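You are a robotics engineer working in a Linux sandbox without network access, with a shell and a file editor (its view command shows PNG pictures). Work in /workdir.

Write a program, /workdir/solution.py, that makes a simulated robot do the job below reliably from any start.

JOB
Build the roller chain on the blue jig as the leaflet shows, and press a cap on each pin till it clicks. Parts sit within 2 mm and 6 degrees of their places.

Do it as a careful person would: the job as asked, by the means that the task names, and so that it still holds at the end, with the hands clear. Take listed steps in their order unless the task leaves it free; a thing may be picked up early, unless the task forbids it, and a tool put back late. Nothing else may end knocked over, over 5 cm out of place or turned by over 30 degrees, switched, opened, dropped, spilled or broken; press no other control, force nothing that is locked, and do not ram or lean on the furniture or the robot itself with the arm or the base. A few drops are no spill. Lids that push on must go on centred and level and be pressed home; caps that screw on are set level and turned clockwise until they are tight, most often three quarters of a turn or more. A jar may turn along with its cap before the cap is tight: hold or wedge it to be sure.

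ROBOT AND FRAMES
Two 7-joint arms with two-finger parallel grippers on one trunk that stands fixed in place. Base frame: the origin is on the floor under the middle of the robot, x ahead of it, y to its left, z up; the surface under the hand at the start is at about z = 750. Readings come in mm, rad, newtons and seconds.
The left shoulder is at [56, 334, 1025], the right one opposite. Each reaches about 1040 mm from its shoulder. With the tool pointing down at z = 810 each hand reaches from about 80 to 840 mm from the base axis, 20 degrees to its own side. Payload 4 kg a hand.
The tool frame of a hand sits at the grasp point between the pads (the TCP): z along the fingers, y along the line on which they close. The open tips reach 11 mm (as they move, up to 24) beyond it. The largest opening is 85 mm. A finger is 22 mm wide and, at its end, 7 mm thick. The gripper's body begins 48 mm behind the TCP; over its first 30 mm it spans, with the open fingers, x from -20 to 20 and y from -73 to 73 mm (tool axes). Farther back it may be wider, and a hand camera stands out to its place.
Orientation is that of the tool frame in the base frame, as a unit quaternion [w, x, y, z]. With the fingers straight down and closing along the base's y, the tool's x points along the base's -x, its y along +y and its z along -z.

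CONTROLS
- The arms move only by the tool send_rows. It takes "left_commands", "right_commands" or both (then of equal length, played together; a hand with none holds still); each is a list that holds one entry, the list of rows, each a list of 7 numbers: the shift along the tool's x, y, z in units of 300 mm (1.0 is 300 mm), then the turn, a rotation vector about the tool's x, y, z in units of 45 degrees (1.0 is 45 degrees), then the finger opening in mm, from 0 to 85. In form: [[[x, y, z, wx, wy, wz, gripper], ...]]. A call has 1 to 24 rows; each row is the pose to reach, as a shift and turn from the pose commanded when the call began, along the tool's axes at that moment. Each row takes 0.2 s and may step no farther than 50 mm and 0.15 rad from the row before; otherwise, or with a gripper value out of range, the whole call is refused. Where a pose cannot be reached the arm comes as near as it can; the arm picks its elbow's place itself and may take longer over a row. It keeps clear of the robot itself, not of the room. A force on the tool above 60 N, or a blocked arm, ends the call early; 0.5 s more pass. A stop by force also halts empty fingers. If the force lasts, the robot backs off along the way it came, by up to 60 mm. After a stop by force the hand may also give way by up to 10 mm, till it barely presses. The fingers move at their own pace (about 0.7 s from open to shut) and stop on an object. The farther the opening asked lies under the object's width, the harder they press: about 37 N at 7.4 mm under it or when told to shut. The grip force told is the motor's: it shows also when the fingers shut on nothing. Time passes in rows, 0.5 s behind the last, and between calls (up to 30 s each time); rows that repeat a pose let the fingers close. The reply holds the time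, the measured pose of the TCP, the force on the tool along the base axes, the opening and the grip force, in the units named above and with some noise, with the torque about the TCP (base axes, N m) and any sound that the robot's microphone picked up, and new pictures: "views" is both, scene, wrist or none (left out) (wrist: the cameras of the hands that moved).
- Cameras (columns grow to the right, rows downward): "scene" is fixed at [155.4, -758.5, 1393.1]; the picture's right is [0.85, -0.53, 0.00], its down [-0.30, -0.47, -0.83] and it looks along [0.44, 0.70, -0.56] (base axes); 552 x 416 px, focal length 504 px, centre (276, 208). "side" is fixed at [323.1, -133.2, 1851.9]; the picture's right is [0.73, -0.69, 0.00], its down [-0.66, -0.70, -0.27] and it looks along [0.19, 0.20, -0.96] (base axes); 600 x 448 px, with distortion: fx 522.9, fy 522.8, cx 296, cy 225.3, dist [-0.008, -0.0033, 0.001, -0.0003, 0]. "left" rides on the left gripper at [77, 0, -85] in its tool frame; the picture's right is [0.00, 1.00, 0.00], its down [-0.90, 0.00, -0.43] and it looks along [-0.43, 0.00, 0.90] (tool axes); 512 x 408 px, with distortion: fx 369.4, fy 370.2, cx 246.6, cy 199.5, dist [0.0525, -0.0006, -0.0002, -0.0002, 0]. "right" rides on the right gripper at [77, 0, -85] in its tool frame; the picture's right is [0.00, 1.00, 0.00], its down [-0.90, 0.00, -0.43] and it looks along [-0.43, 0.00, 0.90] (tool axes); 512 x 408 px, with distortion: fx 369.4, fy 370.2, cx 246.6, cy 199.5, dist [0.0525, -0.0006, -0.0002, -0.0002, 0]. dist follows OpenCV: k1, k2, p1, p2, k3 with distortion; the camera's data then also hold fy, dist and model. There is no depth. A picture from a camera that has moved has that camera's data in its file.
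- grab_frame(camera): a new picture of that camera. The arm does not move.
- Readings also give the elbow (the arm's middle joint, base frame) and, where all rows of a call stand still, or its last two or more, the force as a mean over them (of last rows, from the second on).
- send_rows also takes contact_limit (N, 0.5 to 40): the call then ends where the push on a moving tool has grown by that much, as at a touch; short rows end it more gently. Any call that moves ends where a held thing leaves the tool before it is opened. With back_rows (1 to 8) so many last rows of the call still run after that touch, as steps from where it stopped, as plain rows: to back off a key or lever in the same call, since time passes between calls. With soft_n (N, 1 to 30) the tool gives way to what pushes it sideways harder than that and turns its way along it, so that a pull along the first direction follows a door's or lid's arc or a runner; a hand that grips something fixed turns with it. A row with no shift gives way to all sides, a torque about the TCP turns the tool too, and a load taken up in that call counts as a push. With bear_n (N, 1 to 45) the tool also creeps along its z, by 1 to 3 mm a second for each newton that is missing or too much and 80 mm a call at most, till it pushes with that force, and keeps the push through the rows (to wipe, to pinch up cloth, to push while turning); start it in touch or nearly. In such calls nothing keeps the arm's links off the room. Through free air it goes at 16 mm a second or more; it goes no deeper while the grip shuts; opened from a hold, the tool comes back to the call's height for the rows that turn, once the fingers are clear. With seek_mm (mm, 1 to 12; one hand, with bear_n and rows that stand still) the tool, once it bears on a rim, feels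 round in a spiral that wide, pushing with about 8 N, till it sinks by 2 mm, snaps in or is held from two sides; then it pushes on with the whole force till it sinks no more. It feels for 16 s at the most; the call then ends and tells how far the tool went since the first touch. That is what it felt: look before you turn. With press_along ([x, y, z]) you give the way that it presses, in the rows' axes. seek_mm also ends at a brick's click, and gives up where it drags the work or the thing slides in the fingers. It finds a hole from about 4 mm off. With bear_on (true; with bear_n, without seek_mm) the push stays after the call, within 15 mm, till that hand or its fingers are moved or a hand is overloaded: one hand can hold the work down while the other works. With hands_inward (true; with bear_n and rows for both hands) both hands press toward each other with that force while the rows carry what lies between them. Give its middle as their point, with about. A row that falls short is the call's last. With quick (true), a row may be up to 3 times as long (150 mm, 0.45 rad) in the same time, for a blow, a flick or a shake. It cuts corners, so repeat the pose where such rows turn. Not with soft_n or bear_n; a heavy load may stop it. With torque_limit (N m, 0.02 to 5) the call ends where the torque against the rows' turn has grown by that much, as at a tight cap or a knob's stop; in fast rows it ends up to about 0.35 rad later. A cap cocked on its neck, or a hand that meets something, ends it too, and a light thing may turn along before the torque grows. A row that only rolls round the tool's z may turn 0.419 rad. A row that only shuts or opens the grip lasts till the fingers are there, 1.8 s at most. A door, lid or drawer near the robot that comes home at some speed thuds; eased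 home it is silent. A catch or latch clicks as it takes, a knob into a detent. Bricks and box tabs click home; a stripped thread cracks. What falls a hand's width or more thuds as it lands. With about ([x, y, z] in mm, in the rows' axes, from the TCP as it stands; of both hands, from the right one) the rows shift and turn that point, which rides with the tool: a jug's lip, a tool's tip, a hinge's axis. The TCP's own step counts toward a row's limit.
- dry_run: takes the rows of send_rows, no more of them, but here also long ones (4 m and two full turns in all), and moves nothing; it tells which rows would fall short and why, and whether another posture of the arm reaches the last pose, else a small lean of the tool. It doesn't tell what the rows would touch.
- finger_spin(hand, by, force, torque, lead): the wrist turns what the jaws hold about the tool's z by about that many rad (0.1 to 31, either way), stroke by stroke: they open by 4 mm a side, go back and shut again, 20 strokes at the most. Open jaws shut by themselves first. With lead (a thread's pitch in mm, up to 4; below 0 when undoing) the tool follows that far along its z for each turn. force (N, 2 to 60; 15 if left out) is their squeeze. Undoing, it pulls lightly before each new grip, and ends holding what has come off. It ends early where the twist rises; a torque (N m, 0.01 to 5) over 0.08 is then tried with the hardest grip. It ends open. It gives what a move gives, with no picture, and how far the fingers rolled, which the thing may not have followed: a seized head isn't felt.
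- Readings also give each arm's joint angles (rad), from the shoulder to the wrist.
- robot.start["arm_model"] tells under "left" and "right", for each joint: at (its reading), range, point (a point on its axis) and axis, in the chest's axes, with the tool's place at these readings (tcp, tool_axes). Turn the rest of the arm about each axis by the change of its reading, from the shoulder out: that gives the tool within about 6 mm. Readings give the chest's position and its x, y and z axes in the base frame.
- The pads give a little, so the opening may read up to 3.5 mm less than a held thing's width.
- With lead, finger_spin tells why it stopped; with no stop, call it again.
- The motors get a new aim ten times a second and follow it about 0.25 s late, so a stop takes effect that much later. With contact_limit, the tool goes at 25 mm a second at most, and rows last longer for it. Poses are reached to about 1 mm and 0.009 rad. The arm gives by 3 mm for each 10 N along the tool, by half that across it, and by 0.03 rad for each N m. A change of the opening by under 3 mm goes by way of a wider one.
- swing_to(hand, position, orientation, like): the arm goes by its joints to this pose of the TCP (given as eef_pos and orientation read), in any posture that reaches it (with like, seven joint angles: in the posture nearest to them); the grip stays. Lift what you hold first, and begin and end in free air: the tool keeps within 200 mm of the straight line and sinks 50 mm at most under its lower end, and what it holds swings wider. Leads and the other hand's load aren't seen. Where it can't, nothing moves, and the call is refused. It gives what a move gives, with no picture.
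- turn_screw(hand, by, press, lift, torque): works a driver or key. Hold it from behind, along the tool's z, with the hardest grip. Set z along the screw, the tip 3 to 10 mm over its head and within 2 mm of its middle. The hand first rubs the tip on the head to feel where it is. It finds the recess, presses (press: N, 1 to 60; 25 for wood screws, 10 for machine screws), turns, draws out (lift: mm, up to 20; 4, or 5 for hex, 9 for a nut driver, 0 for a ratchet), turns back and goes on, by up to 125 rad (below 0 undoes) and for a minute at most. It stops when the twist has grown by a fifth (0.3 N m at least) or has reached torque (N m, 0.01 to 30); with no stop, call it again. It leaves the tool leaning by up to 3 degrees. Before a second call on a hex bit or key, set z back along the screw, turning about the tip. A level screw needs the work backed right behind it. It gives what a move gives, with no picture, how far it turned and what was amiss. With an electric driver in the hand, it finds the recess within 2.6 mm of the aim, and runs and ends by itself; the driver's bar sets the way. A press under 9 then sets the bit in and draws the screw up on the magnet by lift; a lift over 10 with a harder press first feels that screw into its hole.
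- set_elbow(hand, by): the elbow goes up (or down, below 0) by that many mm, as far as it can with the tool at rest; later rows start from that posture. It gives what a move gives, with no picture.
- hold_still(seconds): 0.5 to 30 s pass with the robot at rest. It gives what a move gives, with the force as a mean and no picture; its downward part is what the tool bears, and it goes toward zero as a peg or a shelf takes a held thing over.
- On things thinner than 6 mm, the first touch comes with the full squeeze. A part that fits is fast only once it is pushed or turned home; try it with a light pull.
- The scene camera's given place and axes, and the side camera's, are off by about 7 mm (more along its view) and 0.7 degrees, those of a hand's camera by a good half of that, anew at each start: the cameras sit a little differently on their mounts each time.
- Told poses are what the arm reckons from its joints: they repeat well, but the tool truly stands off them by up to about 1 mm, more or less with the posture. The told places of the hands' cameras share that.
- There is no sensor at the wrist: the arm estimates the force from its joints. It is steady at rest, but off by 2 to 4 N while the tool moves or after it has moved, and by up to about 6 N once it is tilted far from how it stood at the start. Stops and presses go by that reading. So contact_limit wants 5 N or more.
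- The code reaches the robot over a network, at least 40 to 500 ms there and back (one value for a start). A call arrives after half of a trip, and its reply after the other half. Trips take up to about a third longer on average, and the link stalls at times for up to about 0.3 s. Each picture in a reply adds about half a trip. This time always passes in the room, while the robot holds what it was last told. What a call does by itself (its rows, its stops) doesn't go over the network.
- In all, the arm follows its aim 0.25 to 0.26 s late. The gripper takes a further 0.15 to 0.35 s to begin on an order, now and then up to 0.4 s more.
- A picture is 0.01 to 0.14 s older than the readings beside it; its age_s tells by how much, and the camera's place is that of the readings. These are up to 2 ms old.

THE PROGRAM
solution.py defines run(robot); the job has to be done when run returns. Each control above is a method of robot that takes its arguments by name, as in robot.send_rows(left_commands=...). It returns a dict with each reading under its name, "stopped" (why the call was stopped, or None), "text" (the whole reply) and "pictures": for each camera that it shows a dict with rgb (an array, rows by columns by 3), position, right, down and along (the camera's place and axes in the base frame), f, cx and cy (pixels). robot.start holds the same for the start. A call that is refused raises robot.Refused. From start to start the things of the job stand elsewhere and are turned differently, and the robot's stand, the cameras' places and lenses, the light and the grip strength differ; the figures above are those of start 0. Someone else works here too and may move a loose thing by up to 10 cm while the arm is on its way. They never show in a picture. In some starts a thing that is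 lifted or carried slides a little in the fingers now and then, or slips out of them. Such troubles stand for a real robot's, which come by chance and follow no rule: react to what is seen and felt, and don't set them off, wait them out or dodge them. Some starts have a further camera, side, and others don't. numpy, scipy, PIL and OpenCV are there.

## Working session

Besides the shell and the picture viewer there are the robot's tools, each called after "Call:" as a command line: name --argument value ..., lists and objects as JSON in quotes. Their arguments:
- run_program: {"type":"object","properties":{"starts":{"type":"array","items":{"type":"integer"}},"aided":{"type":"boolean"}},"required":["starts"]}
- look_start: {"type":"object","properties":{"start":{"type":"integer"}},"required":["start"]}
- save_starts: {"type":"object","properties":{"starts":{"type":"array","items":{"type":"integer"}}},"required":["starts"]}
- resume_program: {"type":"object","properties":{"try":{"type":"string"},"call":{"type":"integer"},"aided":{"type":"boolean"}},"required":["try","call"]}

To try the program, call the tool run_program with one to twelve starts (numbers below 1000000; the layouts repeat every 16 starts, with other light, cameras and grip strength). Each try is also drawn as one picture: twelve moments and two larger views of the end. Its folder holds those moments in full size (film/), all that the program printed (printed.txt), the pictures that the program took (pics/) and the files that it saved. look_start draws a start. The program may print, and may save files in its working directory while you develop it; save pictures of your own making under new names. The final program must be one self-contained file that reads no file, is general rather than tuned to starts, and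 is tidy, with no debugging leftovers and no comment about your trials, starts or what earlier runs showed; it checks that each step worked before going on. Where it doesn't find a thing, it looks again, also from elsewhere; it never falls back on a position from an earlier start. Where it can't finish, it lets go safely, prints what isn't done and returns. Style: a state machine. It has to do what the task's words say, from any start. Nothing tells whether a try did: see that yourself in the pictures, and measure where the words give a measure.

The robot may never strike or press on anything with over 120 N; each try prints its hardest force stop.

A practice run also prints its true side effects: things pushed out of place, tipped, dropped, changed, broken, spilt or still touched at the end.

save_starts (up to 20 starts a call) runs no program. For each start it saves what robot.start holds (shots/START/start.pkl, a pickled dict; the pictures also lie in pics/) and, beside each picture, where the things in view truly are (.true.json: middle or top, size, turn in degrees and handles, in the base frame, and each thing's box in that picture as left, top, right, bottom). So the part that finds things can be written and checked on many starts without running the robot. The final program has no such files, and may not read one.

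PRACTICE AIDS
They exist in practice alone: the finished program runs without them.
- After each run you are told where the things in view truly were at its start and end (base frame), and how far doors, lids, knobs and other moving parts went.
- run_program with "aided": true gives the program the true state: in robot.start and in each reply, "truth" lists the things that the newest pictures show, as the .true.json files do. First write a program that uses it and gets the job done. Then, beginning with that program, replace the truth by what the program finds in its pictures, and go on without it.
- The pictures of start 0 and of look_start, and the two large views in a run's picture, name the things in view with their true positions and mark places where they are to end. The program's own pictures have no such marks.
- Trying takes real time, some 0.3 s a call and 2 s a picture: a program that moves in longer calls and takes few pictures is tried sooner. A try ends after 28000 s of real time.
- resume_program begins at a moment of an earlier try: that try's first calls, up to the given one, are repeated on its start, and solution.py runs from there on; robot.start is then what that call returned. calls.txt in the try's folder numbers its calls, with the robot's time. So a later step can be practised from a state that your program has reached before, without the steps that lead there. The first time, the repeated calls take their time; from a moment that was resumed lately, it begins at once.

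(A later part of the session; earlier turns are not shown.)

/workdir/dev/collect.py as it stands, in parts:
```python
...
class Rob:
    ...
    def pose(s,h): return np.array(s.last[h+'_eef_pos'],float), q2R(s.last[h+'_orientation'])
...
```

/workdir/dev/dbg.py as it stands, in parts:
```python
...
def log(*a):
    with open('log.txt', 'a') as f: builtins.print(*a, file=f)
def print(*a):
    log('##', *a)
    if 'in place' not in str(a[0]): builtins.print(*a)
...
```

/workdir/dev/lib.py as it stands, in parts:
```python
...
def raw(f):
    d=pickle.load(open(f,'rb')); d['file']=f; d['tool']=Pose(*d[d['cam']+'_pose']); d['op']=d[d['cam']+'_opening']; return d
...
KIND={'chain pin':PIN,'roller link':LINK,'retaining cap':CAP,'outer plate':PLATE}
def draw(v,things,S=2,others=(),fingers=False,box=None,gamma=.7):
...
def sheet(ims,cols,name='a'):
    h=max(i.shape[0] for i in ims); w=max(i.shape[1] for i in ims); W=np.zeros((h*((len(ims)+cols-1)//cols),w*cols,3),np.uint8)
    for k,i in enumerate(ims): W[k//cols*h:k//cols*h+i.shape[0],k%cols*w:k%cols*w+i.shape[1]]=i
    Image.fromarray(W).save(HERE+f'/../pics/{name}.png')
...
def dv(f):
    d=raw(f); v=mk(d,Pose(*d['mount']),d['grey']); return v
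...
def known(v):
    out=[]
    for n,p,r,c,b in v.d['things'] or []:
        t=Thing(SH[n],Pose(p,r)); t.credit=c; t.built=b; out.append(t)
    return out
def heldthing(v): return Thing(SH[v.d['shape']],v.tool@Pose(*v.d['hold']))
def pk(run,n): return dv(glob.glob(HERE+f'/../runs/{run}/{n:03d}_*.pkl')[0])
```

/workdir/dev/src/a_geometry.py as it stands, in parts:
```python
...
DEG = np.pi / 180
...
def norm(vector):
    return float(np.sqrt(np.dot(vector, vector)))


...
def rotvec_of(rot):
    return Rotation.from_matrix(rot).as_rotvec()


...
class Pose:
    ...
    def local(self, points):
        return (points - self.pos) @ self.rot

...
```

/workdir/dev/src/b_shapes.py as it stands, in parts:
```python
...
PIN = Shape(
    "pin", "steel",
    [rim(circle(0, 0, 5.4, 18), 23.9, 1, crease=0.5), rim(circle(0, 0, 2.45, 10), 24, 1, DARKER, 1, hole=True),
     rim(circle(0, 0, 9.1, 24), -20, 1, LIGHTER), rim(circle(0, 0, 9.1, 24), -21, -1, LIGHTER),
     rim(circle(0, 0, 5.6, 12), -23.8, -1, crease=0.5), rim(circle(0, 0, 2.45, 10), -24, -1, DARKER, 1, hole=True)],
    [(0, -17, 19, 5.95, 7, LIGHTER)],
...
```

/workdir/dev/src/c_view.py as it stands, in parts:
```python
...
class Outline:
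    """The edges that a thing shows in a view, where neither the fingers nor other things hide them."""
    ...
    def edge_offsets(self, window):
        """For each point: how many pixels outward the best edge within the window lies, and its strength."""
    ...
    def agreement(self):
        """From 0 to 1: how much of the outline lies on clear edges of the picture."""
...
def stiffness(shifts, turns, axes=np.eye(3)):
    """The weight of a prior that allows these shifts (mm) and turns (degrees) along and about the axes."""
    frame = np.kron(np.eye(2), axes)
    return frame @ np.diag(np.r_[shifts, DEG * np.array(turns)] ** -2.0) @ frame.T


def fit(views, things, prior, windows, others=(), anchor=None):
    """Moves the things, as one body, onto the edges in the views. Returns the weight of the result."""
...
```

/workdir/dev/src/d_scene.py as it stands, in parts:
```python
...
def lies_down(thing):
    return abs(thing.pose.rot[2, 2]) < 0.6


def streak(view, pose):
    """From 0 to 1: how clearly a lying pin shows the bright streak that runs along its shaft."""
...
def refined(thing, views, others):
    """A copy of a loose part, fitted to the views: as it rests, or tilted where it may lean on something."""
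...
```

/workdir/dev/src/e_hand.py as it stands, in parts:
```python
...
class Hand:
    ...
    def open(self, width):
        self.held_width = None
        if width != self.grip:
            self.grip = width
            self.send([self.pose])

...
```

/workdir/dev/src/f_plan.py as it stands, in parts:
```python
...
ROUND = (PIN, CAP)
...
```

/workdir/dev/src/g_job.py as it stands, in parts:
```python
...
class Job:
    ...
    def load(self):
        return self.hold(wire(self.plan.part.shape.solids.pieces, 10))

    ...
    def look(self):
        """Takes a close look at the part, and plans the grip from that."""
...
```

```bash
cd /workdir; cat > dev/sm.sh <<'E'
#!/bin/bash
# short summary of a log: sm.sh run [from] [to]
sed -n "${2:-1},${3:-99999}p" /workdir/runs/$1/log.txt | grep -n -E "^(LOOK|SEARCH|LOSE|UNBLOCK|SET_DOWN|FINISH|##|Trace|END)|update .*[+-][a-z]|check |bear" | sed -E 's/ pick \[.*\] put \[[^]]*\] \[[^]]*\]//; s/ +/ /g; s/the (left|right) tool went since the first touch/went/' | cut -c1-${W:-150}
E
chmod +x dev/sm.sh; echo 1; dev/sm.sh 013_start1; echo 10; dev/sm.sh 013_start10
```

```text
1
43: update 33.2s +link[680. 160. 766.]t0c0.63 +link[498. -25. 766.]t0c0.61 +link[838. 155. 766.]t0c0.57 +cap[ 493. -231. 755.]t0c0.76 +cap[ 509. -526.
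45:LOOK pin[664. -72. 786.]t0c0.56 r pin 4 cost 0.6
86: check 0.61 [ 0. -0. -0.3 -0. 0. 0. ]
87:## pin 4 is in place
89:LOOK pin[734. 326. 774.]t0c0.60 l pin 3 cost 1.4
118: check 0.67 [-0. -0.3 -0.1 0.2 0.5 -0. ]
119:## pin 3 is in place
121:LOOK pin[ 716. -125. 757.]t93c0.60 r None cost 70.8
125: update 2.7s -pin[ 716. -125. 757.]t93c0.60
127:LOOK pin[807. 244. 774.]t0c0.54 l pin 2 cost 3.4
156: check 0.52 [-0.3 0.2 -0.1 -0.3 0.3 0. ]
157:## pin 2 is in place
159:SEARCH 
177: update 17.3s +pin[ 715. -125. 757.]t93c0.49
179:LOOK pin[ 715. -125. 757.]t93c0.49 r None cost 70.7
182: update 3.1s -pin[ 715. -125. 757.]t93c0.49
184:SEARCH 
209:SEARCH 
228: update 17.1s +pin[ 715. -124. 757.]t93c0.51
230:LOOK pin[ 715. -124. 757.]t93c0.51 r None cost 70.8
233: update 2.9s -pin[ 715. -124. 757.]t93c0.51
235:SEARCH 
260:SEARCH 
281:SEARCH 
307:SEARCH 
328:SEARCH 
354:SEARCH 
355:FINISH 
358:## Not done: pin 1, lower plate 1, lower plate 2, roller link 1, roller link 2, roller link 3, upper plate 1, upper plate 2, cap 1, cap 2, cap 3, 
359:END 214.324843466
10
44: update 28.3s +link[387. -72. 766.]t0c0.71 +link[ 644. -330. 765.]t0c0.67 +link[663. 238. 765.]t0c0.56 +link[ 551. -815. 763.]t90c0.46 +cap[ 711. -
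46:LOOK pin[568. 230. 788.]t0c0.57 l pin 4 cost 0.0
78: check 0.70 [-0.9 0.9 0.1 0.2 -0. -0. ]
79:## pin 4 is in place
81:LOOK pin[490. 318. 774.]t0c0.68 l pin 3 cost 0.6
112: check 0.09 [-2.1 -2.6 0.2 -1.8 1.6 0. ]
113: update 3.8s -pin[591. -66. 802.]t0c0.61 +pin[636. -61. 769.]t93c0.46
115:LOOK pin[636. -61. 769.]t93c0.46 r None cost 68.8
119: update 2.9s -pin[636. -61. 769.]t93c0.46
121:LOOK pin[495. 255. 774.]t0c0.71 l pin 3 cost 0.6
150: check 0.62 [-0.8 0.6 0.1 0.3 -0.2 0. ]
151:## pin 3 is in place
153:LOOK pin[535. 322. 774.]t0c0.65 l pin 2 cost 1.0
185: check 0.08 [-1.6 0.3 0.1 -0.4 0.7 0. ]
186: update 4.7s -pin[ 591. -116. 799.]t0c0.49 +pin[ 619. -121. 765.]t97c0.53
188:SEARCH 
206: update 20.0s -plate[ 479. -351. 770.]t0c0.67
208:SEARCH 
231: update 19.7s -link[ 551. -815. 763.]t90c0.46 +link[ 549. -842. 763.]t90c0.42 +plate[ 479. -350. 771.]t3c0.65
233:LOOK pin[ 620. -121. 766.]t97c0.47 r None cost 71.2
244:SET_DOWN 
251:LOOK pin[420. 58. 756.]t90c0.62 l None cost 35.1
255: update 2.7s +cap[ 8. -602. 759.]t90c0.42
264:SET_DOWN 
271:LOOK pin[480. -80. 773.]t0c0.51 r pin 2 cost 0.0
302: check 0.75 [-0.2 -0.3 -0.5 -0.2 0.1 0. ]
303:## pin 2 is in place
305:SEARCH 
325: update 18.9s -plate[ 479. -350. 771.]t3c0.65
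327:SEARCH 
350: update 17.4s +plate[ 479. -351. 770.]t0c0.67
352:SEARCH 
371: update 19.1s -plate[ 488. -298. 771.]t0c0.63 -plate[ 479. -351. 770.]t0c0.67
373:SEARCH 
397: update 16.5s +plate[ 479. -351. 770.]t0c0.66 +plate[ 488. -297. 770.]t0c0.65
399:SEARCH 
418: update 21.1s -plate[ 479. -351. 770.]t0c0.66
420:SEARCH 
443: update 18.2s -link[ 549. -843. 763.]t90c0.42 +link[ 549. -817. 763.]t90c0.46 +plate[ 479. -351. 769.]t0c0.66
445:SEARCH 
446:FINISH 
449:## Not done: pin 1, lower plate 1, lower plate 2, roller link 1, roller link 2, roller link 3, upper plate 1, upper plate 2, cap 1, cap 2, cap 3, 
450:END 223.638617801
```

```bash
cd /workdir; sed -n '81,120p;153,187p;233,272p' runs/013_start10/log.txt | cut -c1-200
```

```text
LOOK pin[490. 318. 774.]t0c0.68 l pick [488.  317.7 792.4] [180.  -8.  -0.] put [588.5 -64.8 804.4] [180.  -8.  -0.] pin 3 cost 0.6
  60 t141 send l [476.2 318.1 868.1] [180.  -8.  -0.] op85.1 F[-1  0 -1]   
  61 pic
     update 1.1s
GRASP pin[490. 319. 774.]t0c0.61 l pick [487.8 318.7 792.4] [180.  -8.   0.] put [588.5 -64.8 804.4] [180.  -8.  -0.] pin 3 cost 0.6
  62 t145 send l [476.4 317.8 867.8] [180.  -8.  -0.] op27.5 F[-1 -1 -1]   
  63 t146 send l [487.4 318.5 828.7] [180.  -8.  -0.] op27.5 F[-2  1 -1]   
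  64 t148 send l [487.8 319.1 792.4] [-180.   -8.    0.] op27.5 F[ 0 -1 -2] cont7  
  65 t150 send l [488.  319.1 792.7] [-180.   -8.    0.] op12.0 F[ 0 -1 -1]   
CARRY 
  66 t154 send l [588.8 -65.2 847. ] [-180.   -8.    0.] op12.0 F[-1  0 -1]   
ALIGN 
  67 pic
     held 0.61 change [-2.5  0.8  3.4 -0.2 -0.2 -0.1]
     align err [  1.8   0.3 -15.3   0.    0.3  -0. ] jig [ 0.2 -1.1 -0.3]
  68 t156 send l [591.6 -64.7 831.5] [-180.   -8.   -0.] op12.0 F[ 2  1 -1]   
  69 pic
     held 0.59 change [-0.3  0.   0.2 -0.  -0.1 -0. ]
     align err [ 0.1  0.3  0.5 -0.1 -0.3  0. ] jig [ 1.  -0.4 -0.2]
INSERT 
  70 t158 send l [591.3 -64.6 830.1] [-180.   -8.    0.] op12.0 F[ 0  1 -1]   
  71 t159 send l [591.5 -64.8 824.3] [-180.   -8.    0.] op12.0 F[-1 -1 -1] cont7 CONTACT 
     gap 16.3
  72 t161 send l [591.6 -64.8 824.2] [-180.   -8.    0.] op12.0 F[0 1 0] cont12 CONTACT 
     gap 16.2
  73 t162 send l [591.5 -64.8 824.2] [-180.   -8.    0.] op12.0 F[0 0 0] cont12 CONTACT 
CHECK 
  74 t164 send l [591.  -64.1 824.3] [-180.   -8.    0.] op24.0 F[ 0  0 -1]   
  75 t166 send l [590.6 -64.1 869. ] [-180.   -8.    0.] op24.0 F[ 0 -1  0]   
  76 t168 send l [590.8 -64.3 869.2] [-180.   -8.    0.] op85.1 F[-1 -1 -1]   
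  77 pic
     check 0.09 [-2.1 -2.6  0.2 -1.8  1.6  0. ]
     update 3.8s -pin[591. -66. 802.]t0c0.61 +pin[636. -61. 769.]t93c0.46
CHOOSE 
LOOK pin[636. -61. 769.]t93c0.46 r pick [642.5 -61.1 785.2] [-179.   -0.   -0.] put [441.3  85.2 775.6] [-104.   -3.   -0.] None cost 68.8
  78 t176 send l [ 401.2  469.9 1040.4] [120.  -0.  -0.] op85.1 F[-1  0  0]   
  79 t180 send r [642.9 -61.4 858.6] [-179.    0.    0.] op85.1 F[-1 -1 -3]   
  80 pic
     update 2.9s -pin[636. -61. 769.]t93c0.46
CHOOSE 
LOOK pin[535. 322. 774.]t0c0.65 l pick [533.  322.2 792.5] [180.  -8.  -0.] put [ 588.6 -113.9  804.4] [150.  -8.   0.] pin 2 cost 1.0
  98 t217 send l [522.2 321.9 866.6] [180.  -8.  -0.] op85.1 F[ 0 -1 -1]   
  99 pic
     update 1.4s
GRASP pin[535. 322. 774.]t0c0.49 l pick [533.  322.1 792.6] [180.  -8.  -0.] put [ 588.6 -113.9  804.4] [150.  -8.   0.] pin 2 cost 1.0
  100 t221 send l [522.9 322.  866.2] [180.  -8.  -0.] op28.0 F[-1  1 -1]   
  101 t222 send l [533.2 322.1 829.3] [180.  -8.  -0.] op28.0 F[-2  0  0]   
  102 t224 send l [532.4 322.  792.2] [-180.   -8.    0.] op28.0 F[-2  0  0] cont7  
  103 t226 send l [532.4 321.9 792.3] [-180.   -8.    0.] op12.0 F[-2  0 -1]   
CARRY 
  104 t231 send l [ 587.9 -114.   846. ] [150.  -8.  -0.] op12.0 F[-1  1 -1]   
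ALIGN 
  105 pic
     held 0.61 change [-4.7  0.7  6.1 -0.3  1.3 -0. ]
     align err [  3.5  -1.9 -12.5   0.9   1.5   0. ] jig [-0.2 -1.  -1.1]
  106 t232 send l [ 592.2 -115.7  833.3] [150.  -7.   0.] op12.0 F[ 0  0 -1]   
  107 pic
     held 0.58 change [-0.1  0.   0.1 -0.1  0.1 -0.1]
     align err [ 0.4 -0.3  0.3  0.1 -0.1 -0. ] jig [ 0.2 -0.7 -1.2]
INSERT 
  108 t234 send l [ 593.3 -116.5  831.6] [150.  -7.   0.] op12.0 F[-1  0 -1]   
  109 t236 send l [ 592.7 -116.6  824.2] [150.  -7.   0.] op12.0 F[-2  1  2] cont7 CONTACT 
     gap 14.6
  110 t237 send l [ 592.7 -116.9  824.1] [150.  -7.  -0.] op12.0 F[-1 -1  0] cont12 CONTACT 
     gap 14.5
  111 t239 send l [ 593. -117.  824.] [150.  -7.  -0.] op12.0 F[-1  0  0] cont12 CONTACT 
     gap 14.4
CHECK 
  112 t240 send l [ 592.2 -116.4  823.9] [150.  -7.  -0.] op23.7 F[-1  0 -2]   
  113 t241 send l [ 592.8 -116.2  868.5] [150.  -7.  -0.] op23.7 F[-1  0 -1]   
  114 t243 send l [ 592.8 -116.4  868.6] [150.  -7.  -0.] op85.1 F[-1  1 -1]   
  115 pic
     check 0.08 [-1.6  0.3  0.1 -0.4  0.7  0. ]
     update 4.7s -pin[ 591. -116.  799.]t0c0.49 +pin[ 619. -121.  765.]t97c0.53
CHOOSE 
LOOK pin[ 620. -121.  766.]t97c0.47 r pick [ 625.9 -122.3  787.2] [171.   0.   0.] put [421.4  63.1 781. ] [-114.   -7.    0.] None cost 71.2
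  155 t361 send r [ 625.7 -121.4  862.1] [171.   0.   0.] op85.1 F[ 0 -1  0]   
  156 pic
     update 4.1s
GRASP pin[ 618. -120.  766.]t97c0.62 r pick [ 624.3 -121.1  787.2] [172.  -0.   0.] put [421.3  63.1 781.1] [-113.   -7.    0.] None cost 71.3
  157 t367 send r [ 625.3 -121.6  862.1] [171.   0.   0.] op28.8 F[ 1 -1 -1]   
  158 t369 send r [ 624.7 -121.2  803.6] [172.   0.  -0.] op28.8 F[ 2 -1 -1]   
  159 t370 send r [ 624.  -121.4  787.2] [172.   0.   0.] op28.8 F[ 0 -1 -1] cont7  
  160 t372 send r [ 623.9 -121.4  787.2] [172.  -0.   0.] op12.0 F[ 0  0 -2]   
CARRY 
  161 t376 send r [421.   62.4 805.1] [-113.   -7.   -0.] op12.0 F[ 2  2 -2]   
SET_DOWN 
  162 pic
     held 0.52 change [-1.2  0.6  0.2  0.  -0.2 -0.6]
  163 t377 send r [421.4  63.1 789.7] [-113.   -7.   -0.] op12.0 F[ 0 -1 -3]   
  164 t379 send r [420.9  61.7 778.2] [-113.   -7.   -0.] op12.0 F[0 0 0] cont6  
  165 t380 send r [421.   61.7 778.4] [-113.   -7.   -0.] op24.0 F[ 1  0 -1]   
  166 t382 send r [420.9  62.2 823.8] [-113.   -7.   -0.] op24.0 F[ 1 -1 -3]   
LOOK pin[420.  58. 756.]t90c0.62 l pick [424.5  69.4 775.5] [-113.   32.    0.] put [464.4 -92.  786.6] [-143.  -58.   -0.] None cost 35.1
  167 t386 send r [ 400.8 -470.1 1039.9] [-120.   -0.   -0.] op24.0 F[-1  0 -6]   
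  168 t391 send l [440.8 106.5 838.7] [-112.   32.   -0.] op85.1 F[-2  0 -2]   
  169 pic
     update 2.7s +cap[   8. -602.  759.]t90c0.42
GRASP pin[421.  58. 756.]t90c0.51 l pick [427.9  73.6 775.5] [-114.   32.    0.] put [492.4 -64.5 790.6] [ 51. -58.   0.] None cost 36.1
  170 t396 send l [440.6 106.3 838.7] [-113.   32.   -0.] op28.5 F[-2  0 -2]   
  171 t397 send l [428.2  73.4 791.8] [-114.   32.    0.] op28.5 F[ 0  0 -2]   
  172 t399 send l [427.4  73.8 775.9] [-114.   32.    0.] op28.5 F[-2  0 -1] cont7  
  173 t400 send l [427.4  74.  776.3] [-114.   32.    0.] op12.0 F[-1  1 -1]   
CARRY 
  174 t406 send l [475.6 -28.8 832.3] [102. -10.   0.] op12.0 F[-2  0 -2]   
  175 t409 send l [493.3 -64.7 813.1] [ 51. -58.  -0.] op12.0 F[-1  1 -2]   
SET_DOWN 
  176 pic
     held 0.61 change [-0.2  0.3  0.3 -0.  -2.7 -0.1]
  177 t411 send l [494.  -64.5 797.6] [ 52. -61.   1.] op12.0 F[ 0  0 -2]   
  178 t412 send l [493.  -63.6 789.2] [ 51. -61.  -0.] op12.0 F[-1  2  4] cont6  
  179 t414 send l [493.1 -63.6 789.2] [ 51. -61.  -0.] op24.0 F[1 1 0]   
  180 t415 send l [493.2 -63.3 831.6] [ 51. -60.  -0.] op24.0 F[-1  0 -3]   
LOOK pin[480. -80. 773.]t0c0.51 r pick [479.5 -79.9 791.9] [-143.   -0.    0.] put [ 590.1 -114.8  804.5] [-150.   -0.    0.] pin 2 cost 0.0
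  181 t418 set_ l [493.  -64.1 831.7] [ 51. -60.  -0.] op24.0 F[ 0  0 -1] by110.2871455201589  
```

```bash
cd /workdir/dev; cat > t20.py <<'E'
from lib import *
ims=[]
for run,n in (('013_start10',51),('013_start10',67),('013_start10',69),('013_start10',105),('013_start10',107),('013_start5',47)):
    try: v=pk(run,n)
    except: print('no',run,n); continue
    t=heldthing(v); ims.append(draw(v,[t],S=3,box=230)); print(Outline(v,t).agreement())
sheet(ims,3)
E
export OMP_NUM_THREADS=1 OPENBLAS_NUM_THREADS=1; ls ../runs/013_start10/*align* | head -3; python3 t20.py
```

```text
../runs/013_start10/049_align.pkl
../runs/013_start10/051_align.pkl
../runs/013_start10/067_align.pkl
0.5991393465674173
0.2762158683268435
0.5994778822214438
0.33397397814901114
0.5972607264248455
0.5320117482034885
```

View /workdir/pics/a.png

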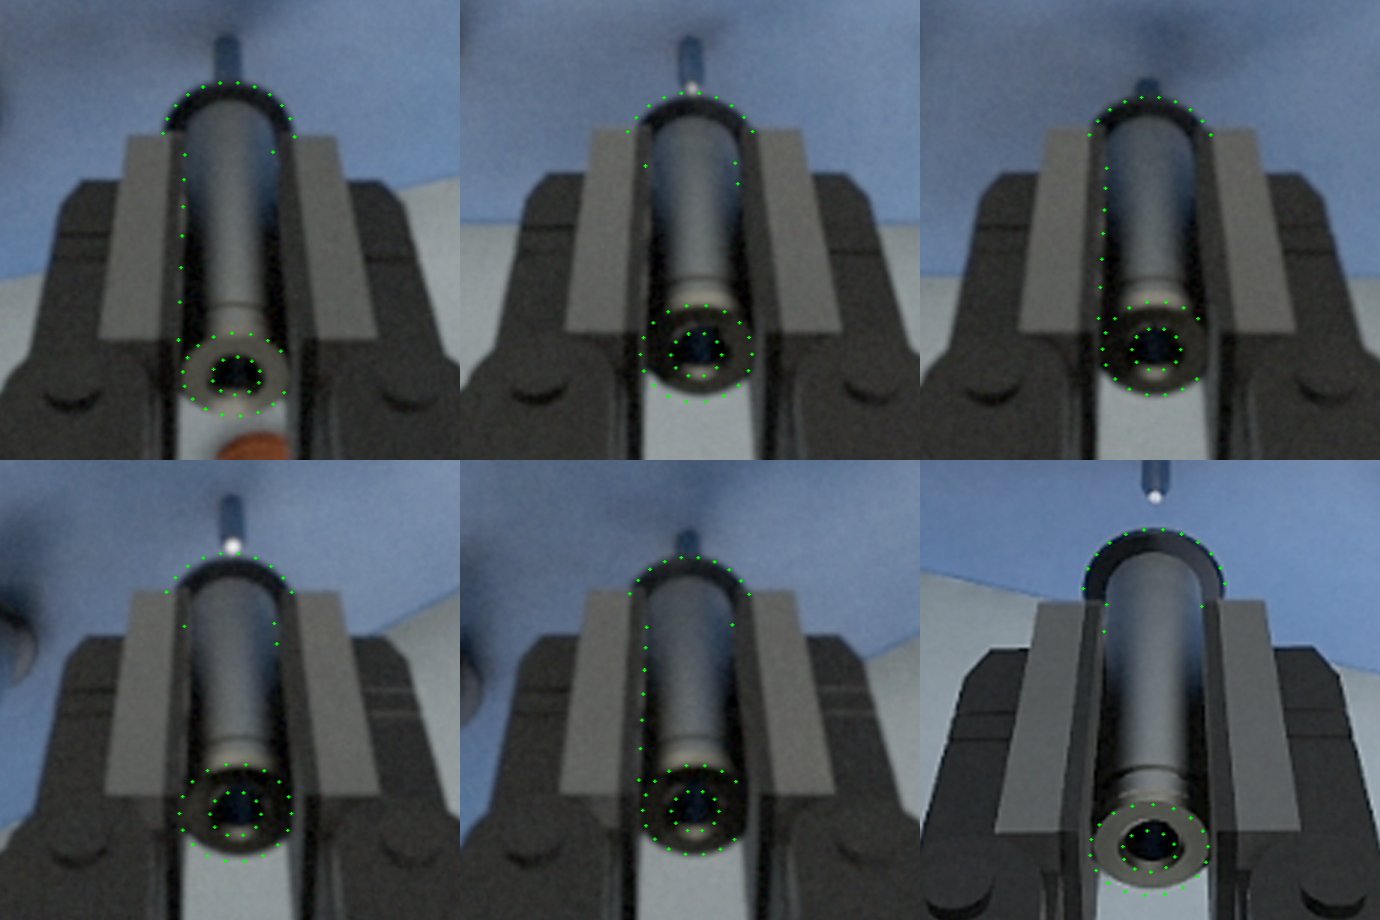

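```bash
cd /workdir/dev; cat > t22.py <<'E'
from lib import *
import sys
NAME={v.name:k for k,v in KIND.items()}
def held_truth(d):
    tool=d['tool']; h=tool@Pose(*d['hold'])
    c=[t for t in d['truth'] or [] if t['name']==NAME[d['shape']]]
    if not c: return None
    t=min(c,key=lambda t:norm(np.array(t['centre'])-h.pos)); return t
if __name__=='__main__':
  for D in sorted(glob.glob('../runs/'+sys.argv[1])):
    prev=None; out=[]
    for f in sorted(glob.glob(D+'/*.pkl')):
        d=raw(f); first=d['state'] in('align','set_down') and prev not in ('align','set_down'); prev=d['state']
        if not first: continue
        t=held_truth(d)
        if not t: continue
        h=d['tool']@Pose(*d['hold']); e=(np.array(t['centre'])-h.pos)@d['tool'].rot
        tilt=np.degrees(np.arccos(min(1,abs(h.rot[2,2]))))
        out.append(f"{os.path.basename(f)[:3]}{d['shape'][:2]}({e[0]:.1f},{e[1]:.1f},{e[2]:.1f}"+(f" T{t['tilt']}/{tilt:.0f}" if t['tilt'] else '')+')')
    print(D[-11:],' '.join(out))
E
python3 t22.py '013*'; python3 - <<'E'
import pickle,glob
d=pickle.load(open('/workdir/runs/013_start10/067_align.pkl','rb')); print([t for t in d['truth'] if 'pin' in t['name']][:2])
E
```

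```text
/013_start0 047pi(-0.6,-0.8,0.9) 063pi(0.9,-0.6,0.8) 083pi(0.2,-0.1,-2.8 T90/90) 099pi(0.3,0.4,0.5) 115pi(0.6,0.2,0.0 T1/1) 154pi(-3.1,0.6,1.1) 167pi(-1.4,0.6,0.9 T1/1) 183pl(0.2,0.4,0.3) 210pl(-0.6,0.1,0.7) 226li(-0.6,-0.2,1.0) 244li(0.6,0.5,-1.0 T1/0) 260li(-1.4,-0.4,1.1) 273li(-0.7,0.7,1.5) 290pl(-0.4,0.3,1.0 T1/0) 306pl(1.7,0.1,-3.4 T5/0) 330pl(0.9,-0.3,2.4) 347ca(0.6,-0.6,-1.6 T1/0) 363ca(0.7,0.4,-0.9 T1/0) 391ca(0.3,-0.8,-0.7 T2/0) 407ca(-0.3,-0.7,-0.4 T1/0)
/013_start1 049pi(-0.4,-2.0,0.9) 072pi(-1.1,0.2,-0.8 T1/1) 092pi(-2.6,-1.1,2.0)
013_start10 049pi(-1.2,-0.4,0.1) 067pi(-0.8,-0.3,0.5 T1/0) 089pi(-1.2,0.4,0.6) 105pi(-0.6,-1.0,-0.1) 162pi(0.7,0.1,-2.9 T89/90) 176pi(-1.2,0.7,-0.9 T4/0) 191pi(0.8,1.0,-0.8 T1/0)
/013_start2 047pi(0.5,-0.3,-0.1) 063pi(0.4,-0.7,0.6) 080pi(0.4,-0.1,-0.4) 099pi(-0.3,-0.1,-0.3) 115pl(-0.1,-0.0,0.9 T1/0) 152pl(0.3,0.1,-1.2) 169li(0.6,-0.1,1.1) 187li(-0.5,0.3,1.0) 206li(-0.1,-0.0,0.5) 221pl(0.1,-0.6,-1.3 T2/0) 245pl(0.0,0.3,-0.1) 290pl(0.0,-0.0,0.2) 306ca(0.3,-0.9,-0.9 T2/0) 322ca(0.4,-0.5,-1.4 T2/1) 340ca(-0.2,-0.6,-0.8 T2/1) 356ca(0.2,0.1,-0.9 T1/0)
/013_start5 047pi(1.0,1.0,0.4) 063pi(1.3,0.6,0.1 T1/0) 079pi(-0.2,-0.1,-0.7) 095pi(0.6,0.3,0.1) 113pl(1.0,-0.5,0.6 T1/0) 129pl(0.4,0.1,0.5 T1/0) 146li(0.8,0.0,0.9 T1/0) 162li(-1.0,-1.3,0.9) 181li(-0.1,-1.5,-1.0 T1/1) 199pl(1.4,-0.0,-0.9 T1/0) 215pl(-0.9,0.4,0.1) 231ca(-0.0,0.3,0.5) 276ca(1.2,0.9,0.4 T1/0) 294ca(1.0,-0.4,-0.3 T3/0) 322ca(-1.0,0.4,0.6) 338ca(-0.2,0.2,1.2 T1/0)
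/013_start6 047pi(0.1,-0.3,1.4 T1/0) 063pi(-2.0,0.1,1.3) 082pi(-0.1,0.2,0.3 T1/1) 099pi(-0.1,-0.3,1.6) 115pl(0.3,-0.1,0.1) 132pl(-0.8,0.4,0.5) 149li(0.6,0.6,-0.1 T1/0) 166li(1.0,-0.8,0.3 T1/0) 186li(-0.5,1.1,-1.4 T1/1)
[{'name': 'chain pin', 'centre': [590.0, -65.0, 828.0], 'size': [18.0, 18.0, 48.0], 'yaw': -141.0, 'tilt': 1, 'foot_top_z': [804.0, 853.0]}, {'name': 'chain pin', 'centre': [534.0, 323.0, 774.0], 'size': [18.0, 18.0, 48.0], 'yaw': 170.0, 'tilt': 0, 'foot_top_z': [750.0, 798.0]}]
```

```bash
cd /workdir; echo 0; W=120 dev/sm.sh 013_start0 | grep -v "in place"; echo 6; W=120 dev/sm.sh 013_start6 | grep -v "in place" | tail -32
```

```text
0
42: update 33.2s +link[749. 76. 766.]t0c0.66 +link[426. 152. 766.]t0c0.65 +link[ 736. -173. 766.]t0c0.58 +cap[721. 218. 
44:LOOK pin[545. 379. 774.]t0c0.59 l pin 4 cost 0.0
72: check 0.69 [-0.6 0.2 0.1 0.3 0.1 -0. ]
75:LOOK pin[718. 266. 773.]t0c0.69 l pin 3 cost 0.6
110: check 0.13 [-0.3 -2.5 -0. -3.4 1. -0. ]
111: update 3.4s -pin[641. 34. 803.]t0c0.65 +pin[690. 29. 769.]t93c0.43
113:LOOK pin[690. 29. 769.]t93c0.43 l None cost 71.0
124:SET_DOWN 
131:LOOK pin[480. 1. 760.]t90c0.62 l None cost 32.8
136: update 1.9s -pin[480. 1. 760.]t90c0.62
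138:LOOK pin[797. 142. 774.]t0c0.65 l pin 3 cost 3.6
166: check 0.57 [-0. 0.7 0. 0.3 0.3 0. ]
169:LOOK pin[774. 8. 774.]t0c0.57 l pin 2 cost 5.4
206: check 0.52 [-0.6 0. -0.4 -0.1 0.4 0. ]
209:SEARCH 
227: update 17.0s +pin[478. -0. 757.]t93c0.53
229:LOOK pin[478. -0. 757.]t93c0.53 l None cost 36.0
241:SET_DOWN 
248:LOOK pin[521. -59. 776.]t0c0.49 r pin 1 cost 0.1
277: check 0.66 [-0.7 -0.1 0.5 -0.5 -0.1 0. ]
280:LOOK plate[ 665. -354. 770.]t0c0.63 r lower plate 1 cost 0.8
308: check 0.57 [ 0.3 -1. 0. -1.5 0.7 0.1]
311:LOOK plate[ 654. -300. 765.]t4c0.67 r None cost 15.6
322:LOOK plate[ 656. -300. 770.]t9c0.62 r lower plate 2 cost 4.7
326: update 4.7s -plate[ 656. -300. 770.]t9c0.62 +pin[ 678. -277. 776.]t93c0.45
328:LOOK plate[ 646. -248. 770.]t0c0.67 r lower plate 2 cost 3.0
331: update 5.8s +plate[ 662. -322. 771.]t0c0.66
356: check 0.58 [ 0.4 0.4 0.6 -1. 0.1 -0. ]
359:LOOK link[ 735. -174. 766.]t0c0.72 r roller link 1 cost 2.7
362: update 3.7s -pin[ 679. -273. 784.]t91c0.49
387: check 0.70 [-0.3 -0.6 1. -1.2 0.3 -0. ]
390:LOOK link[425. 153. 765.]t0c0.67 l roller link 3 cost 0.6
421: check 0.65 [-0.6 0.8 0. -0.2 1.6 0.5]
424:LOOK link[749. 76. 765.]t0c0.66 l None cost 16.7
434:SET_DOWN 
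442:LOOK link[458. -1. 766.]t0c0.75 l roller link 2 cost 1.3
470: check 0.67 [-0.5 -0.4 0.3 -0.2 0.9 0.3]
473:LOOK plate[ 662. -322. 771.]t0c0.66 r upper plate 1 cost 1.3
502: check 0.59 [ 0.3 -0.6 -0.3 0.2 0.5 -0.1]
505:LOOK plate[ 636. -194. 766.]t6c0.66 r None cost 16.0
516:SET_DOWN 
523:LOOK plate[462. 0. 756.]t0c0.42 l upper plate 2 cost 0.4
535:LOOK plate[462. -1. 755.]t0c0.62 l upper plate 2 cost 0.5
566: check 0.68 [ 0.2 0.2 -0.7 -0.1 1.4 -0. ]
569:LOOK cap[ 593. -445. 755.]t0c0.80 r cap 1 cost 0.2
597: check 0.82 [-0.3 -0.8 -0.2 -0.8 -1.6 0. ]
600:LOOK cap[ 528. -299. 755.]t0c0.81 r cap 2 cost 0.6
627: check 0.81 [-0.5 -0.6 -0.4 1.2 -0.7 -0. ]
630:LOOK cap[720. 218. 756.]t0c0.83 l cap 4 cost 0.6
642:LOOK cap[720. 219. 756.]t0c0.80 l cap 4 cost 0.6
646: update 2.2s -cap[720. 219. 756.]t0c0.80 +cap[746. 303. 755.]t0c0.82
648:LOOK cap[746. 303. 755.]t0c0.82 l cap 4 cost 0.7
675: check 0.83 [-0.4 0.7 -0.4 1. -1.9 0. ]
678:LOOK cap[724. 162. 756.]t0c0.84 l cap 3 cost 0.6
705: check 0.83 [-0.2 0.5 -0. -0.3 0.1 0. ]
708:FINISH 
711:## The chain is built and all four caps have clicked.
712:END 141.201144974
6
107: check 0.74 [-0.8 -0. 0.1 0.4 -0. -0. ]
110:LOOK pin[606. 140. 774.]t0c0.66 l pin 2 cost 0.6
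138: check 0.59 [-0.1 -0.6 -0.1 0.2 0.1 -0. ]
141:LOOK pin[680. -52. 775.]t0c0.62 r pin 1 cost 0.6
170: check 0.70 [-0.3 -0.3 0.2 -0.1 -0.4 -0. ]
173:LOOK plate[ 407. -327. 770.]t0c0.58 r lower plate 2 cost 0.4
202: check 0.60 [-0.7 -0.4 0.1 -1.5 -1.4 -0.2]
205:LOOK plate[ 436. -281. 770.]t0c0.66 r lower plate 1 cost 0.5
233: check 0.62 [ 0.2 -0. 0.3 -1.7 -1.2 -0.1]
236:LOOK link[560. 449. 766.]t0c0.70 l roller link 3 cost 0.4
266: check 0.63 [-0.2 0.8 -0.2 -0.1 0.4 0.1]
269:LOOK link[652. 344. 766.]t0c0.61 l roller link 2 cost 1.2
292: 171 t336 send l [590.7 -38.8 800.3] [91. -2. 0.] op19.5 F[-3 -2 5] bear6 seek3 went: [0.4, 0.8, -0.9]
302: check 0.74 [ 0. 1.1 0.6 -0.5 0.1 -0.1]
305:LOOK link[451. -2. 765.]t0c0.67 r roller link 1 cost 0.3
338: check 0.17 [-0.1 -0.2 0.3 0.9 -4. 1. ]
339: update 5.4s -link[ 591. -139. 821.]t1c0.79
341:SEARCH 
362:SEARCH 
387:SEARCH 
408:SEARCH 
432: update 16.6s +link[ 550. -761. 763.]t90c0.43
434:LOOK link[ 550. -761. 763.]t90c0.43 r None cost 74.5
437: update 3.3s -link[ 550. -761. 763.]t90c0.43
439:SEARCH 
460:SEARCH 
486:SEARCH 
507:SEARCH 
533:SEARCH 
534:FINISH 
537:## Not done: roller link 1, upper plate 1, upper plate 2, cap 1, cap 2, cap 3, cap 4
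538:END 223.677273901
```

```bash
cd /workdir; sed -n '269,339p' runs/013_start6/log.txt | cut -c1-170; sed -n '75,110p' runs/013_start0/log.txt | cut -c1-170 | tail -27
```

```text
LOOK link[652. 344. 766.]t0c0.61 l pick [652.1 343.7 779.3] [88.  0.  0.] put [590.1 -39.8 798.7] [90.  0. -0.] roller link 2 cost 1.2
  159 t298 send l [653.5 342.8 854.7] [88. -0.  0.] op85.2 F[ 0  1 -1]   
  160 pic
     update 1.8s
GRASP link[652. 345. 766.]t0c0.65 l pick [651.8 344.6 779.1] [88.  0.  0.] put [590.1 -39.8 798.7] [90.  0. -0.] roller link 2 cost 1.2
  161 t303 send l [653.  343.8 853.4] [88. -0.  0.] op35.7 F[ 1 -1  0]   
  162 t304 send l [651.4 344.2 810.9] [88.  0.  0.] op35.7 F[ 2 -1  1]   
  163 t306 send l [652.1 344.6 779.3] [89. -0.  0.] op35.7 F[1 0 0] cont7  
  164 t307 send l [652.2 344.5 779.8] [89. -0.  0.] op19.5 F[1 0 0]   
CARRY 
  165 t311 send l [588.2 -39.  858.9] [90.  0. -0.] op19.5 F[ 1  0 -2]   
ALIGN 
  166 pic
     held 0.56 change [-0.8  0.   1.8 -0.2 -2.1 -0.2]
     align err [  1.7  -1.6 -14.1  -2.4   0.3   0.4] jig [-0.3 -0.   0. ]
  167 t313 send l [590.7 -40.4 845.6] [91. -2.  0.] op19.5 F[ 1  1 -2]   
  168 pic
     held 0.56 change [-0.3  0.1  0.2  0.2  0.2  0.3]
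     align err [-0.5 -0.3 -0.5  0.   0.3 -0.2] jig [-0.1 -0.5  0.2]
INSERT 
  169 t314 send l [590.5 -40.7 842.7] [90. -2.  0.] op19.5 F[ 1  1 -2]   
  170 t315 send l [590.4 -40.7 840.8] [90. -2.  0.] op19.5 F[ 2  1 -2] cont7 CONTACT 
     gap 39.7
  171 t336 send l [590.7 -38.8 800.3] [91. -2.  0.] op19.5 F[-3 -2  5] bear6 seek3  the left tool went since the first touch: [0.4, 0.8, -0.9]
     gap -0.8
  172 t337 send l [591.  -39.  800.3] [90. -2.  0.] op19.5 F[-5 -1 10] cont12  
     gap -0.8
CHECK 
  173 t340 send l [590.7 -38.7 800.4] [90. -2.  0.] op32.1 F[ 0 -1  0]   
  174 t341 send l [593.2 -37.1 839.6] [90. -2.  0.] op32.1 F[ 1 -1 -1]   
  175 t342 send l [590.7 -39.  845.1] [90. -2.  0.] op32.1 F[2 0 0]   
  176 t344 send l [591.1 -38.9 844.8] [90. -2.  0.] op85.2 F[ 1 -1  0]   
  177 pic
     check 0.74 [ 0.   1.1  0.6 -0.5  0.1 -0.1]
## roller link 2 is in place
CHOOSE 
LOOK link[451.  -2. 765.]t0c0.67 r pick [450.7  -2.  778.2] [-107.   -0.   -0.] put [ 590.3 -139.8  798.7] [-90.  -0.   0.] roller link 1 cost 0.3
  178 t348 send l [ 400.6  469.5 1040.1] [120.  -0.  -0.] op85.2 F[ 0 -1  0]   
  179 t352 send r [450.8  -1.6 852.1] [-107.    1.   -0.] op85.2 F[ 0 -1  2]   
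  180 pic
     update 1.9s
GRASP link[450.  -2. 765.]t0c0.79 r pick [450.4  -2.3 778.1] [-107.    0.   -0.] put [ 590.3 -139.8  798.7] [-90.  -0.   0.] roller link 1 cost 0.3
  181 t356 send r [451.3  -1.7 853. ] [-107.    0.   -0.] op36.0 F[0 0 1]   
  182 t357 send r [449.8  -3.  810.4] [-107.   -0.   -0.] op36.0 F[0 1 2]   
  183 t359 send r [450.6  -1.6 778.4] [-107.    0.   -0.] op36.0 F[-1  1  2] cont7  
  184 t360 send r [450.5  -1.6 778.4] [-107.    0.    0.] op19.5 F[-1  1  2]   
CARRY 
  185 t363 send r [ 589.9 -139.9  859.2] [-90.  -1.  -0.] op19.5 F[ 0  0 -2]   
ALIGN 
  186 pic
     held 0.59 change [-0.6 -0.1  1.5  0.  -2.  -0.5]
     align err [ -0.4   2.5 -14.9   1.3  -0.    0.2] jig [-0.9  1.3 -0.1]
  187 t364 send r [ 589.5 -138.6  844.9] [-90.  -1.   0.] op19.5 F[ 0  0 -2]   
  188 pic
     held 0.59 change [-0.3 -0.   0.4 -0.1 -0.2 -0.1]
     align err [ 0.9  0.3 -0.1  0.8  0.2  0.1] jig [ 0.   0.2 -0.1]
INSERT 
  189 t366 send r [ 591.  -138.3  842.3] [-90.  -2.  -0.] op19.5 F[1 1 1]   
  190 t367 send r [ 591.6 -138.4  837.6] [-90.  -3.  -0.] op19.5 F[-1  1  1] cont7 CONTACT 
     gap 36.8
  191 t368 send r [ 590.6 -138.3  836.9] [-90.  -2.  -0.] op19.5 F[-1  2  0] cont12 CONTACT 
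     gap 36.1
  192 t370 send r [ 590.9 -138.4  836.8] [-90.  -3.   0.] op19.5 F[-1  1  2] cont12 CONTACT 
     gap 36.0
CHECK 
  193 t371 send r [ 590.6 -138.5  836.9] [-90.  -2.   0.] op32.1 F[-1  0  2]   
  194 t372 send r [ 590.5 -138.9  881.7] [-90.  -2.   0.] op32.1 F[ 0  2 -1]   
  195 t374 send r [ 590.5 -138.9  881.7] [-90.  -2.   0.] op85.2 F[ 0  2 -1]   
  196 pic
     check 0.17 [-0.1 -0.2  0.3  0.9 -4.   1. ]
     update 5.4s -link[ 591. -139.  821.]t1c0.79
CARRY 
  62 t151 send l [637.1  34.4 846.3] [180.  -8.  -0.] op12.1 F[ 0  0 -2]   
ALIGN 
  63 pic
     held 0.57 change [-0.2  0.6  0.4 -0.2 -1.1 -0.1]
     align err [  2.1   0.6 -17.3  -0.4  -1.6   0. ] jig [ 0.2 -0.7 -0. ]
  64 t153 send l [638.9  36.  829.1] [-180.   -9.    0.] op12.1 F[ 0 -1  0]   
  65 pic
     held 0.59 change [-1.9  0.3  2.4 -0.5  0.9 -0.2]
     align err [ 1.4 -0.5  2.5  0.8  1.1  0. ] jig [ 0.5 -0.7 -0.1]
  66 t155 send l [640.1  35.2 831.5] [180.  -8.  -0.] op12.1 F[0 1 0]   
  67 pic
     held 0.58 change [-0.   0.1 -0.   0.  -0.   0. ]
     align err [ 0.2 -0.1  0.1 -0.1 -0.1 -0. ] jig [ 0.  -0.8 -0.1]
INSERT 
  68 t157 send l [641.1  35.3 829. ] [180.  -8.  -0.] op12.1 F[0 1 0]   
  69 t158 send l [640.8  35.4 824.6] [180.  -8.  -0.] op12.1 F[ 0  1 -1] cont7 CONTACT 
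     gap 17.0
  70 t160 send l [641.6  34.7 824.5] [180.  -8.  -0.] op12.1 F[ 0  1 -1] cont12 CONTACT 
     gap 16.9
  71 t161 send l [641.4  34.9 824.5] [180.  -8.  -0.] op12.1 F[ 0  1 -1] cont12 CONTACT 
CHECK 
  72 t163 send l [641.5  34.9 824.4] [180.  -8.  -0.] op24.8 F[ 0  1 -1]   
  73 t164 send l [640.3  34.5 869.1] [180.  -8.  -0.] op24.8 F[ 0  0 -1]   
  74 t166 send l [640.4  34.4 869. ] [180.  -8.  -0.] op85.2 F[ 0  0 -1]   
  75 pic
     check 0.13 [-0.3 -2.5 -0.  -3.4  1.  -0. ]
```

```bash
cd /workdir/dev; cat > t23.py <<'E'
from lib import *
import sys
ims=[]
for run,pos in (('013_start1',(716,-124,757)),('013_start10',(636,-61,766)),('013_start0',(480,1,757))):
    k=0
    for f in sorted(glob.glob(f'../runs/{run}/*look.pkl')):
        v=dv(f); c=[t for t in known(v) if t.shape is PIN and lies_down(t) and norm(t.pose.pos-pos)<12 and norm(v.tool.pos-pos)<110]
        if c and k<2:
            t=c[0]; r=refined(t,[v],[o for o in known(v) if norm(o.pose.pos-t.pose.pos)>1]); k+=1
            print(f,t.credit,r.credit,Outline(v,r).agreement(),Outline(v,r).share,streak(v,r.pose),[streak(v,r.pose@Pose(w*Z)) for w in (-42,38)])
            ims.append(draw(v,[r],S=2.5,box=220))
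sheet(ims,3)
E
export OMP_NUM_THREADS=1 OPENBLAS_NUM_THREADS=1; python3 t23.py
```

```text
../runs/013_start1/083_look.pkl 0.6021550893783569 0.310614675283432 0.22262514497560165 0.9999999999837399 0.8574914 [np.float32(0.032097597), np.float32(0.0)]
../runs/013_start1/119_look.pkl 0.48865236164225706 0.30537497997283936 0.2188324458393361 0.9999999999837399 0.85677826 [np.float32(0.03098827), np.float32(0.00074380497)]
../runs/013_start10/080_look.pkl 0.4580279588699341 0.34168171882629395 0.27393403694911367 0.9999999999837399 0.7595908 [np.float32(0.18073441), np.float32(0.0)]
../runs/013_start0/091_look.pkl 0.6202399134635925 0.36134305596351624 0.2615520743876396 0.9999999999819821 0.8025566 [np.float32(0.0), np.float32(0.0)]
../runs/013_start0/148_look.pkl 0.5338673396306691 0.4862516820430756 0.38164303074473804 0.9999999999819821 0.67184794 [np.float32(0.048346493), np.float32(0.0)]
```

View /workdir/pics/a.png

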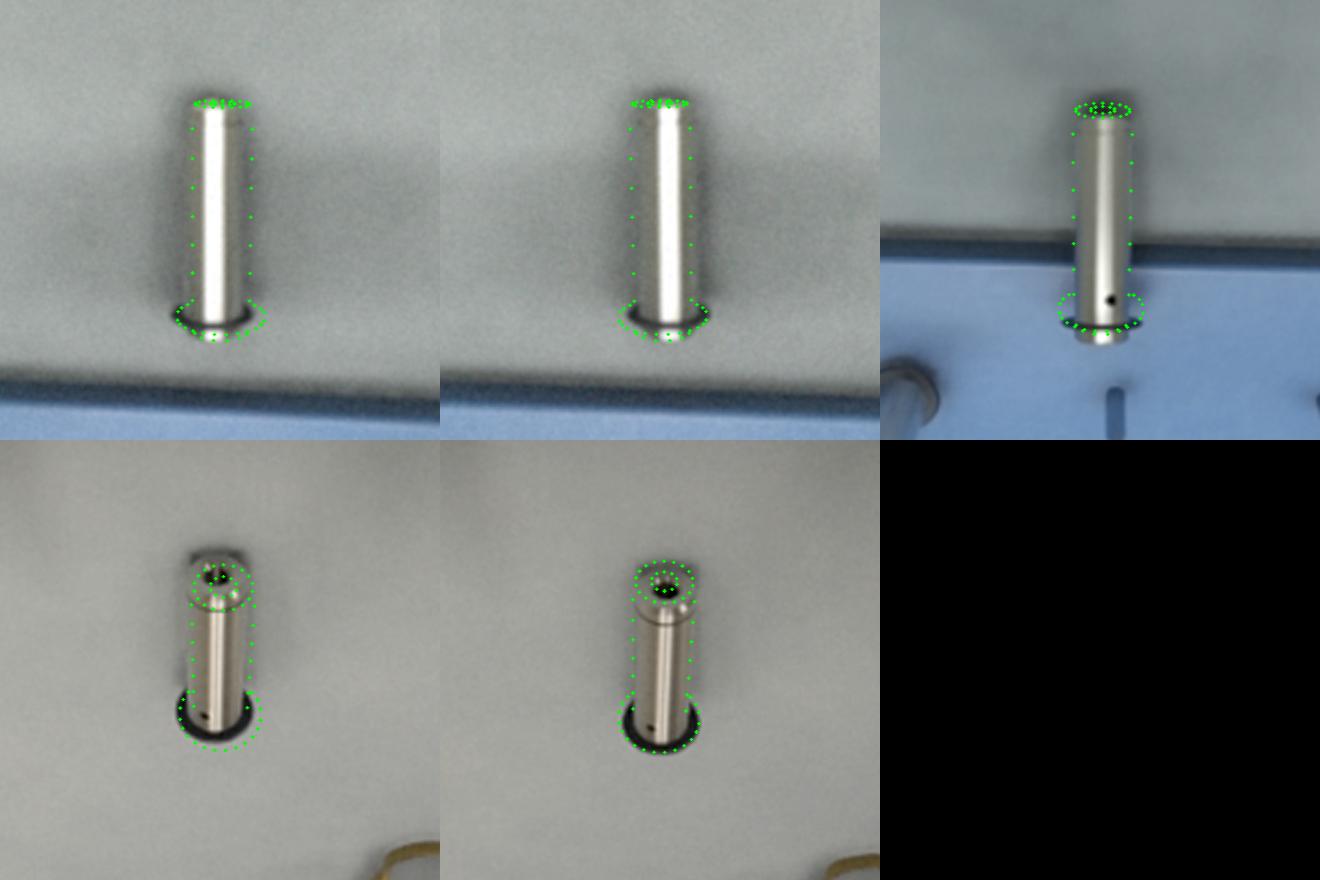

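```bash
cd /workdir/dev; cat > t24.py <<'E'
from lib import *
from t22 import held_truth
import sys
# per-rim offsets of held parts with depth fixed at the grasp's value
from collections import defaultdict
acc=defaultdict(list); zz=defaultdict(list)
for D in sorted(glob.glob('../runs/013*')):
    prev=None
    for f in sorted(glob.glob(D+'/*.pkl')):
        st=f[:-4].split('_')[-1]; first=st=='align' and prev!='align'; prev=st
        if not first: continue
        v=dv(f); t=heldthing(v); h=t.pose; tr=held_truth(v.d)
        if not tr or abs(tr['centre'][2]-h.pos[2])>1.6 or tr['tilt']>2: continue
        fit([v],[t],stiffness([2,.8,.05],[.3,.3,1.5],v.tool.rot),(6,4,3,2,2))
        O=Outline(v,t); o,s=O.edge_offsets(2); L=t.pose.local(O.points)
        for p,a,b in zip(L,o,s):
            r=np.hypot(p[0] if t.shape in ROUND else abs(p[0])-25,p[1]); 
            if b>3: acc[t.shape.name,round(p[2],1) if abs(p[2])>19.5 or t.shape is not PIN else 0,round(r) if t.shape in ROUND or abs(p[0])>17 else 'waist'].append(a)
        u=copy(t); fit([v],[u],stiffness([4,1,4],[2,10,3],v.tool.rot),(3,2,2,2))
        zz[t.shape.name].append(np.r_[(u.pose.pos-t.pose.pos)@v.tool.rot,rotvec_of(u.pose.rot@t.pose.rot.T)@v.tool.rot/DEG,Outline(v,t).agreement(),Outline(v,u).agreement()])
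for k in sorted(acc,key=str):
    if len(acc[k])>30: print(k,len(acc[k]),'%.2f +- %.2f'%(np.median(acc[k]),np.std(acc[k])))
for k,z in zz.items(): print(k,len(z),np.mean(z,0),np.std(z,0))
E
export OMP_NUM_THREADS=1 OPENBLAS_NUM_THREADS=1; python3 t24.py
```

```text
('cap', np.float64(-5.0), 9) 137 -0.12 +- 0.40
('cap', np.float64(5.0), 2) 61 -0.73 +- 0.71
('cap', np.float64(5.0), 9) 232 -0.42 +- 0.69
('link', np.float64(-11.3), 13) 38 0.49 +- 0.52
('link', np.float64(-15.3), 13) 97 -0.22 +- 0.69
('link', np.float64(11.3), 13) 109 -0.37 +- 0.67
('link', np.float64(15.3), 'waist') 91 -0.47 +- 0.81
('link', np.float64(15.3), 13) 158 0.25 +- 0.70
('link', np.float64(15.3), 7) 274 -0.35 +- 1.22
('pin', 0, 6) 95 -0.56 +- 0.71
('pin', np.float64(-21.0), 9) 226 -0.47 +- 0.48
('pin', np.float64(23.9), 5) 327 -0.40 +- 0.91
('pin', np.float64(24.0), 2) 187 -0.55 +- 1.14
('plate', np.float64(-2.0), 13) 127 -0.08 +- 0.52
('plate', np.float64(2.0), 'waist') 47 -0.72 +- 0.89
('plate', np.float64(2.0), 13) 206 -0.02 +- 0.46
('plate', np.float64(2.0), 7) 192 0.04 +- 0.89
pin 24 [-1.47 -0.03  1.97  0.06  0.01  0.02  0.52  0.63] [1.   0.13 1.39 0.25 0.6  0.08 0.09 0.04]
plate 13 [-0.26 -0.01  0.46  0.15 -0.37  0.01  0.69  0.72] [0.38 0.03 0.68 0.4  0.43 0.11 0.04 0.04]
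link 12 [-0.23 -0.02  0.53  0.01 -0.1   0.    0.54  0.57] [0.42 0.18 0.49 0.33 1.45 0.35 0.04 0.04]
cap 12 [-0.61 -0.01  0.88  0.4   1.92  0.    0.56  0.62] [0.37 0.05 0.57 0.76 1.39 0.18 0.03 0.05]
```

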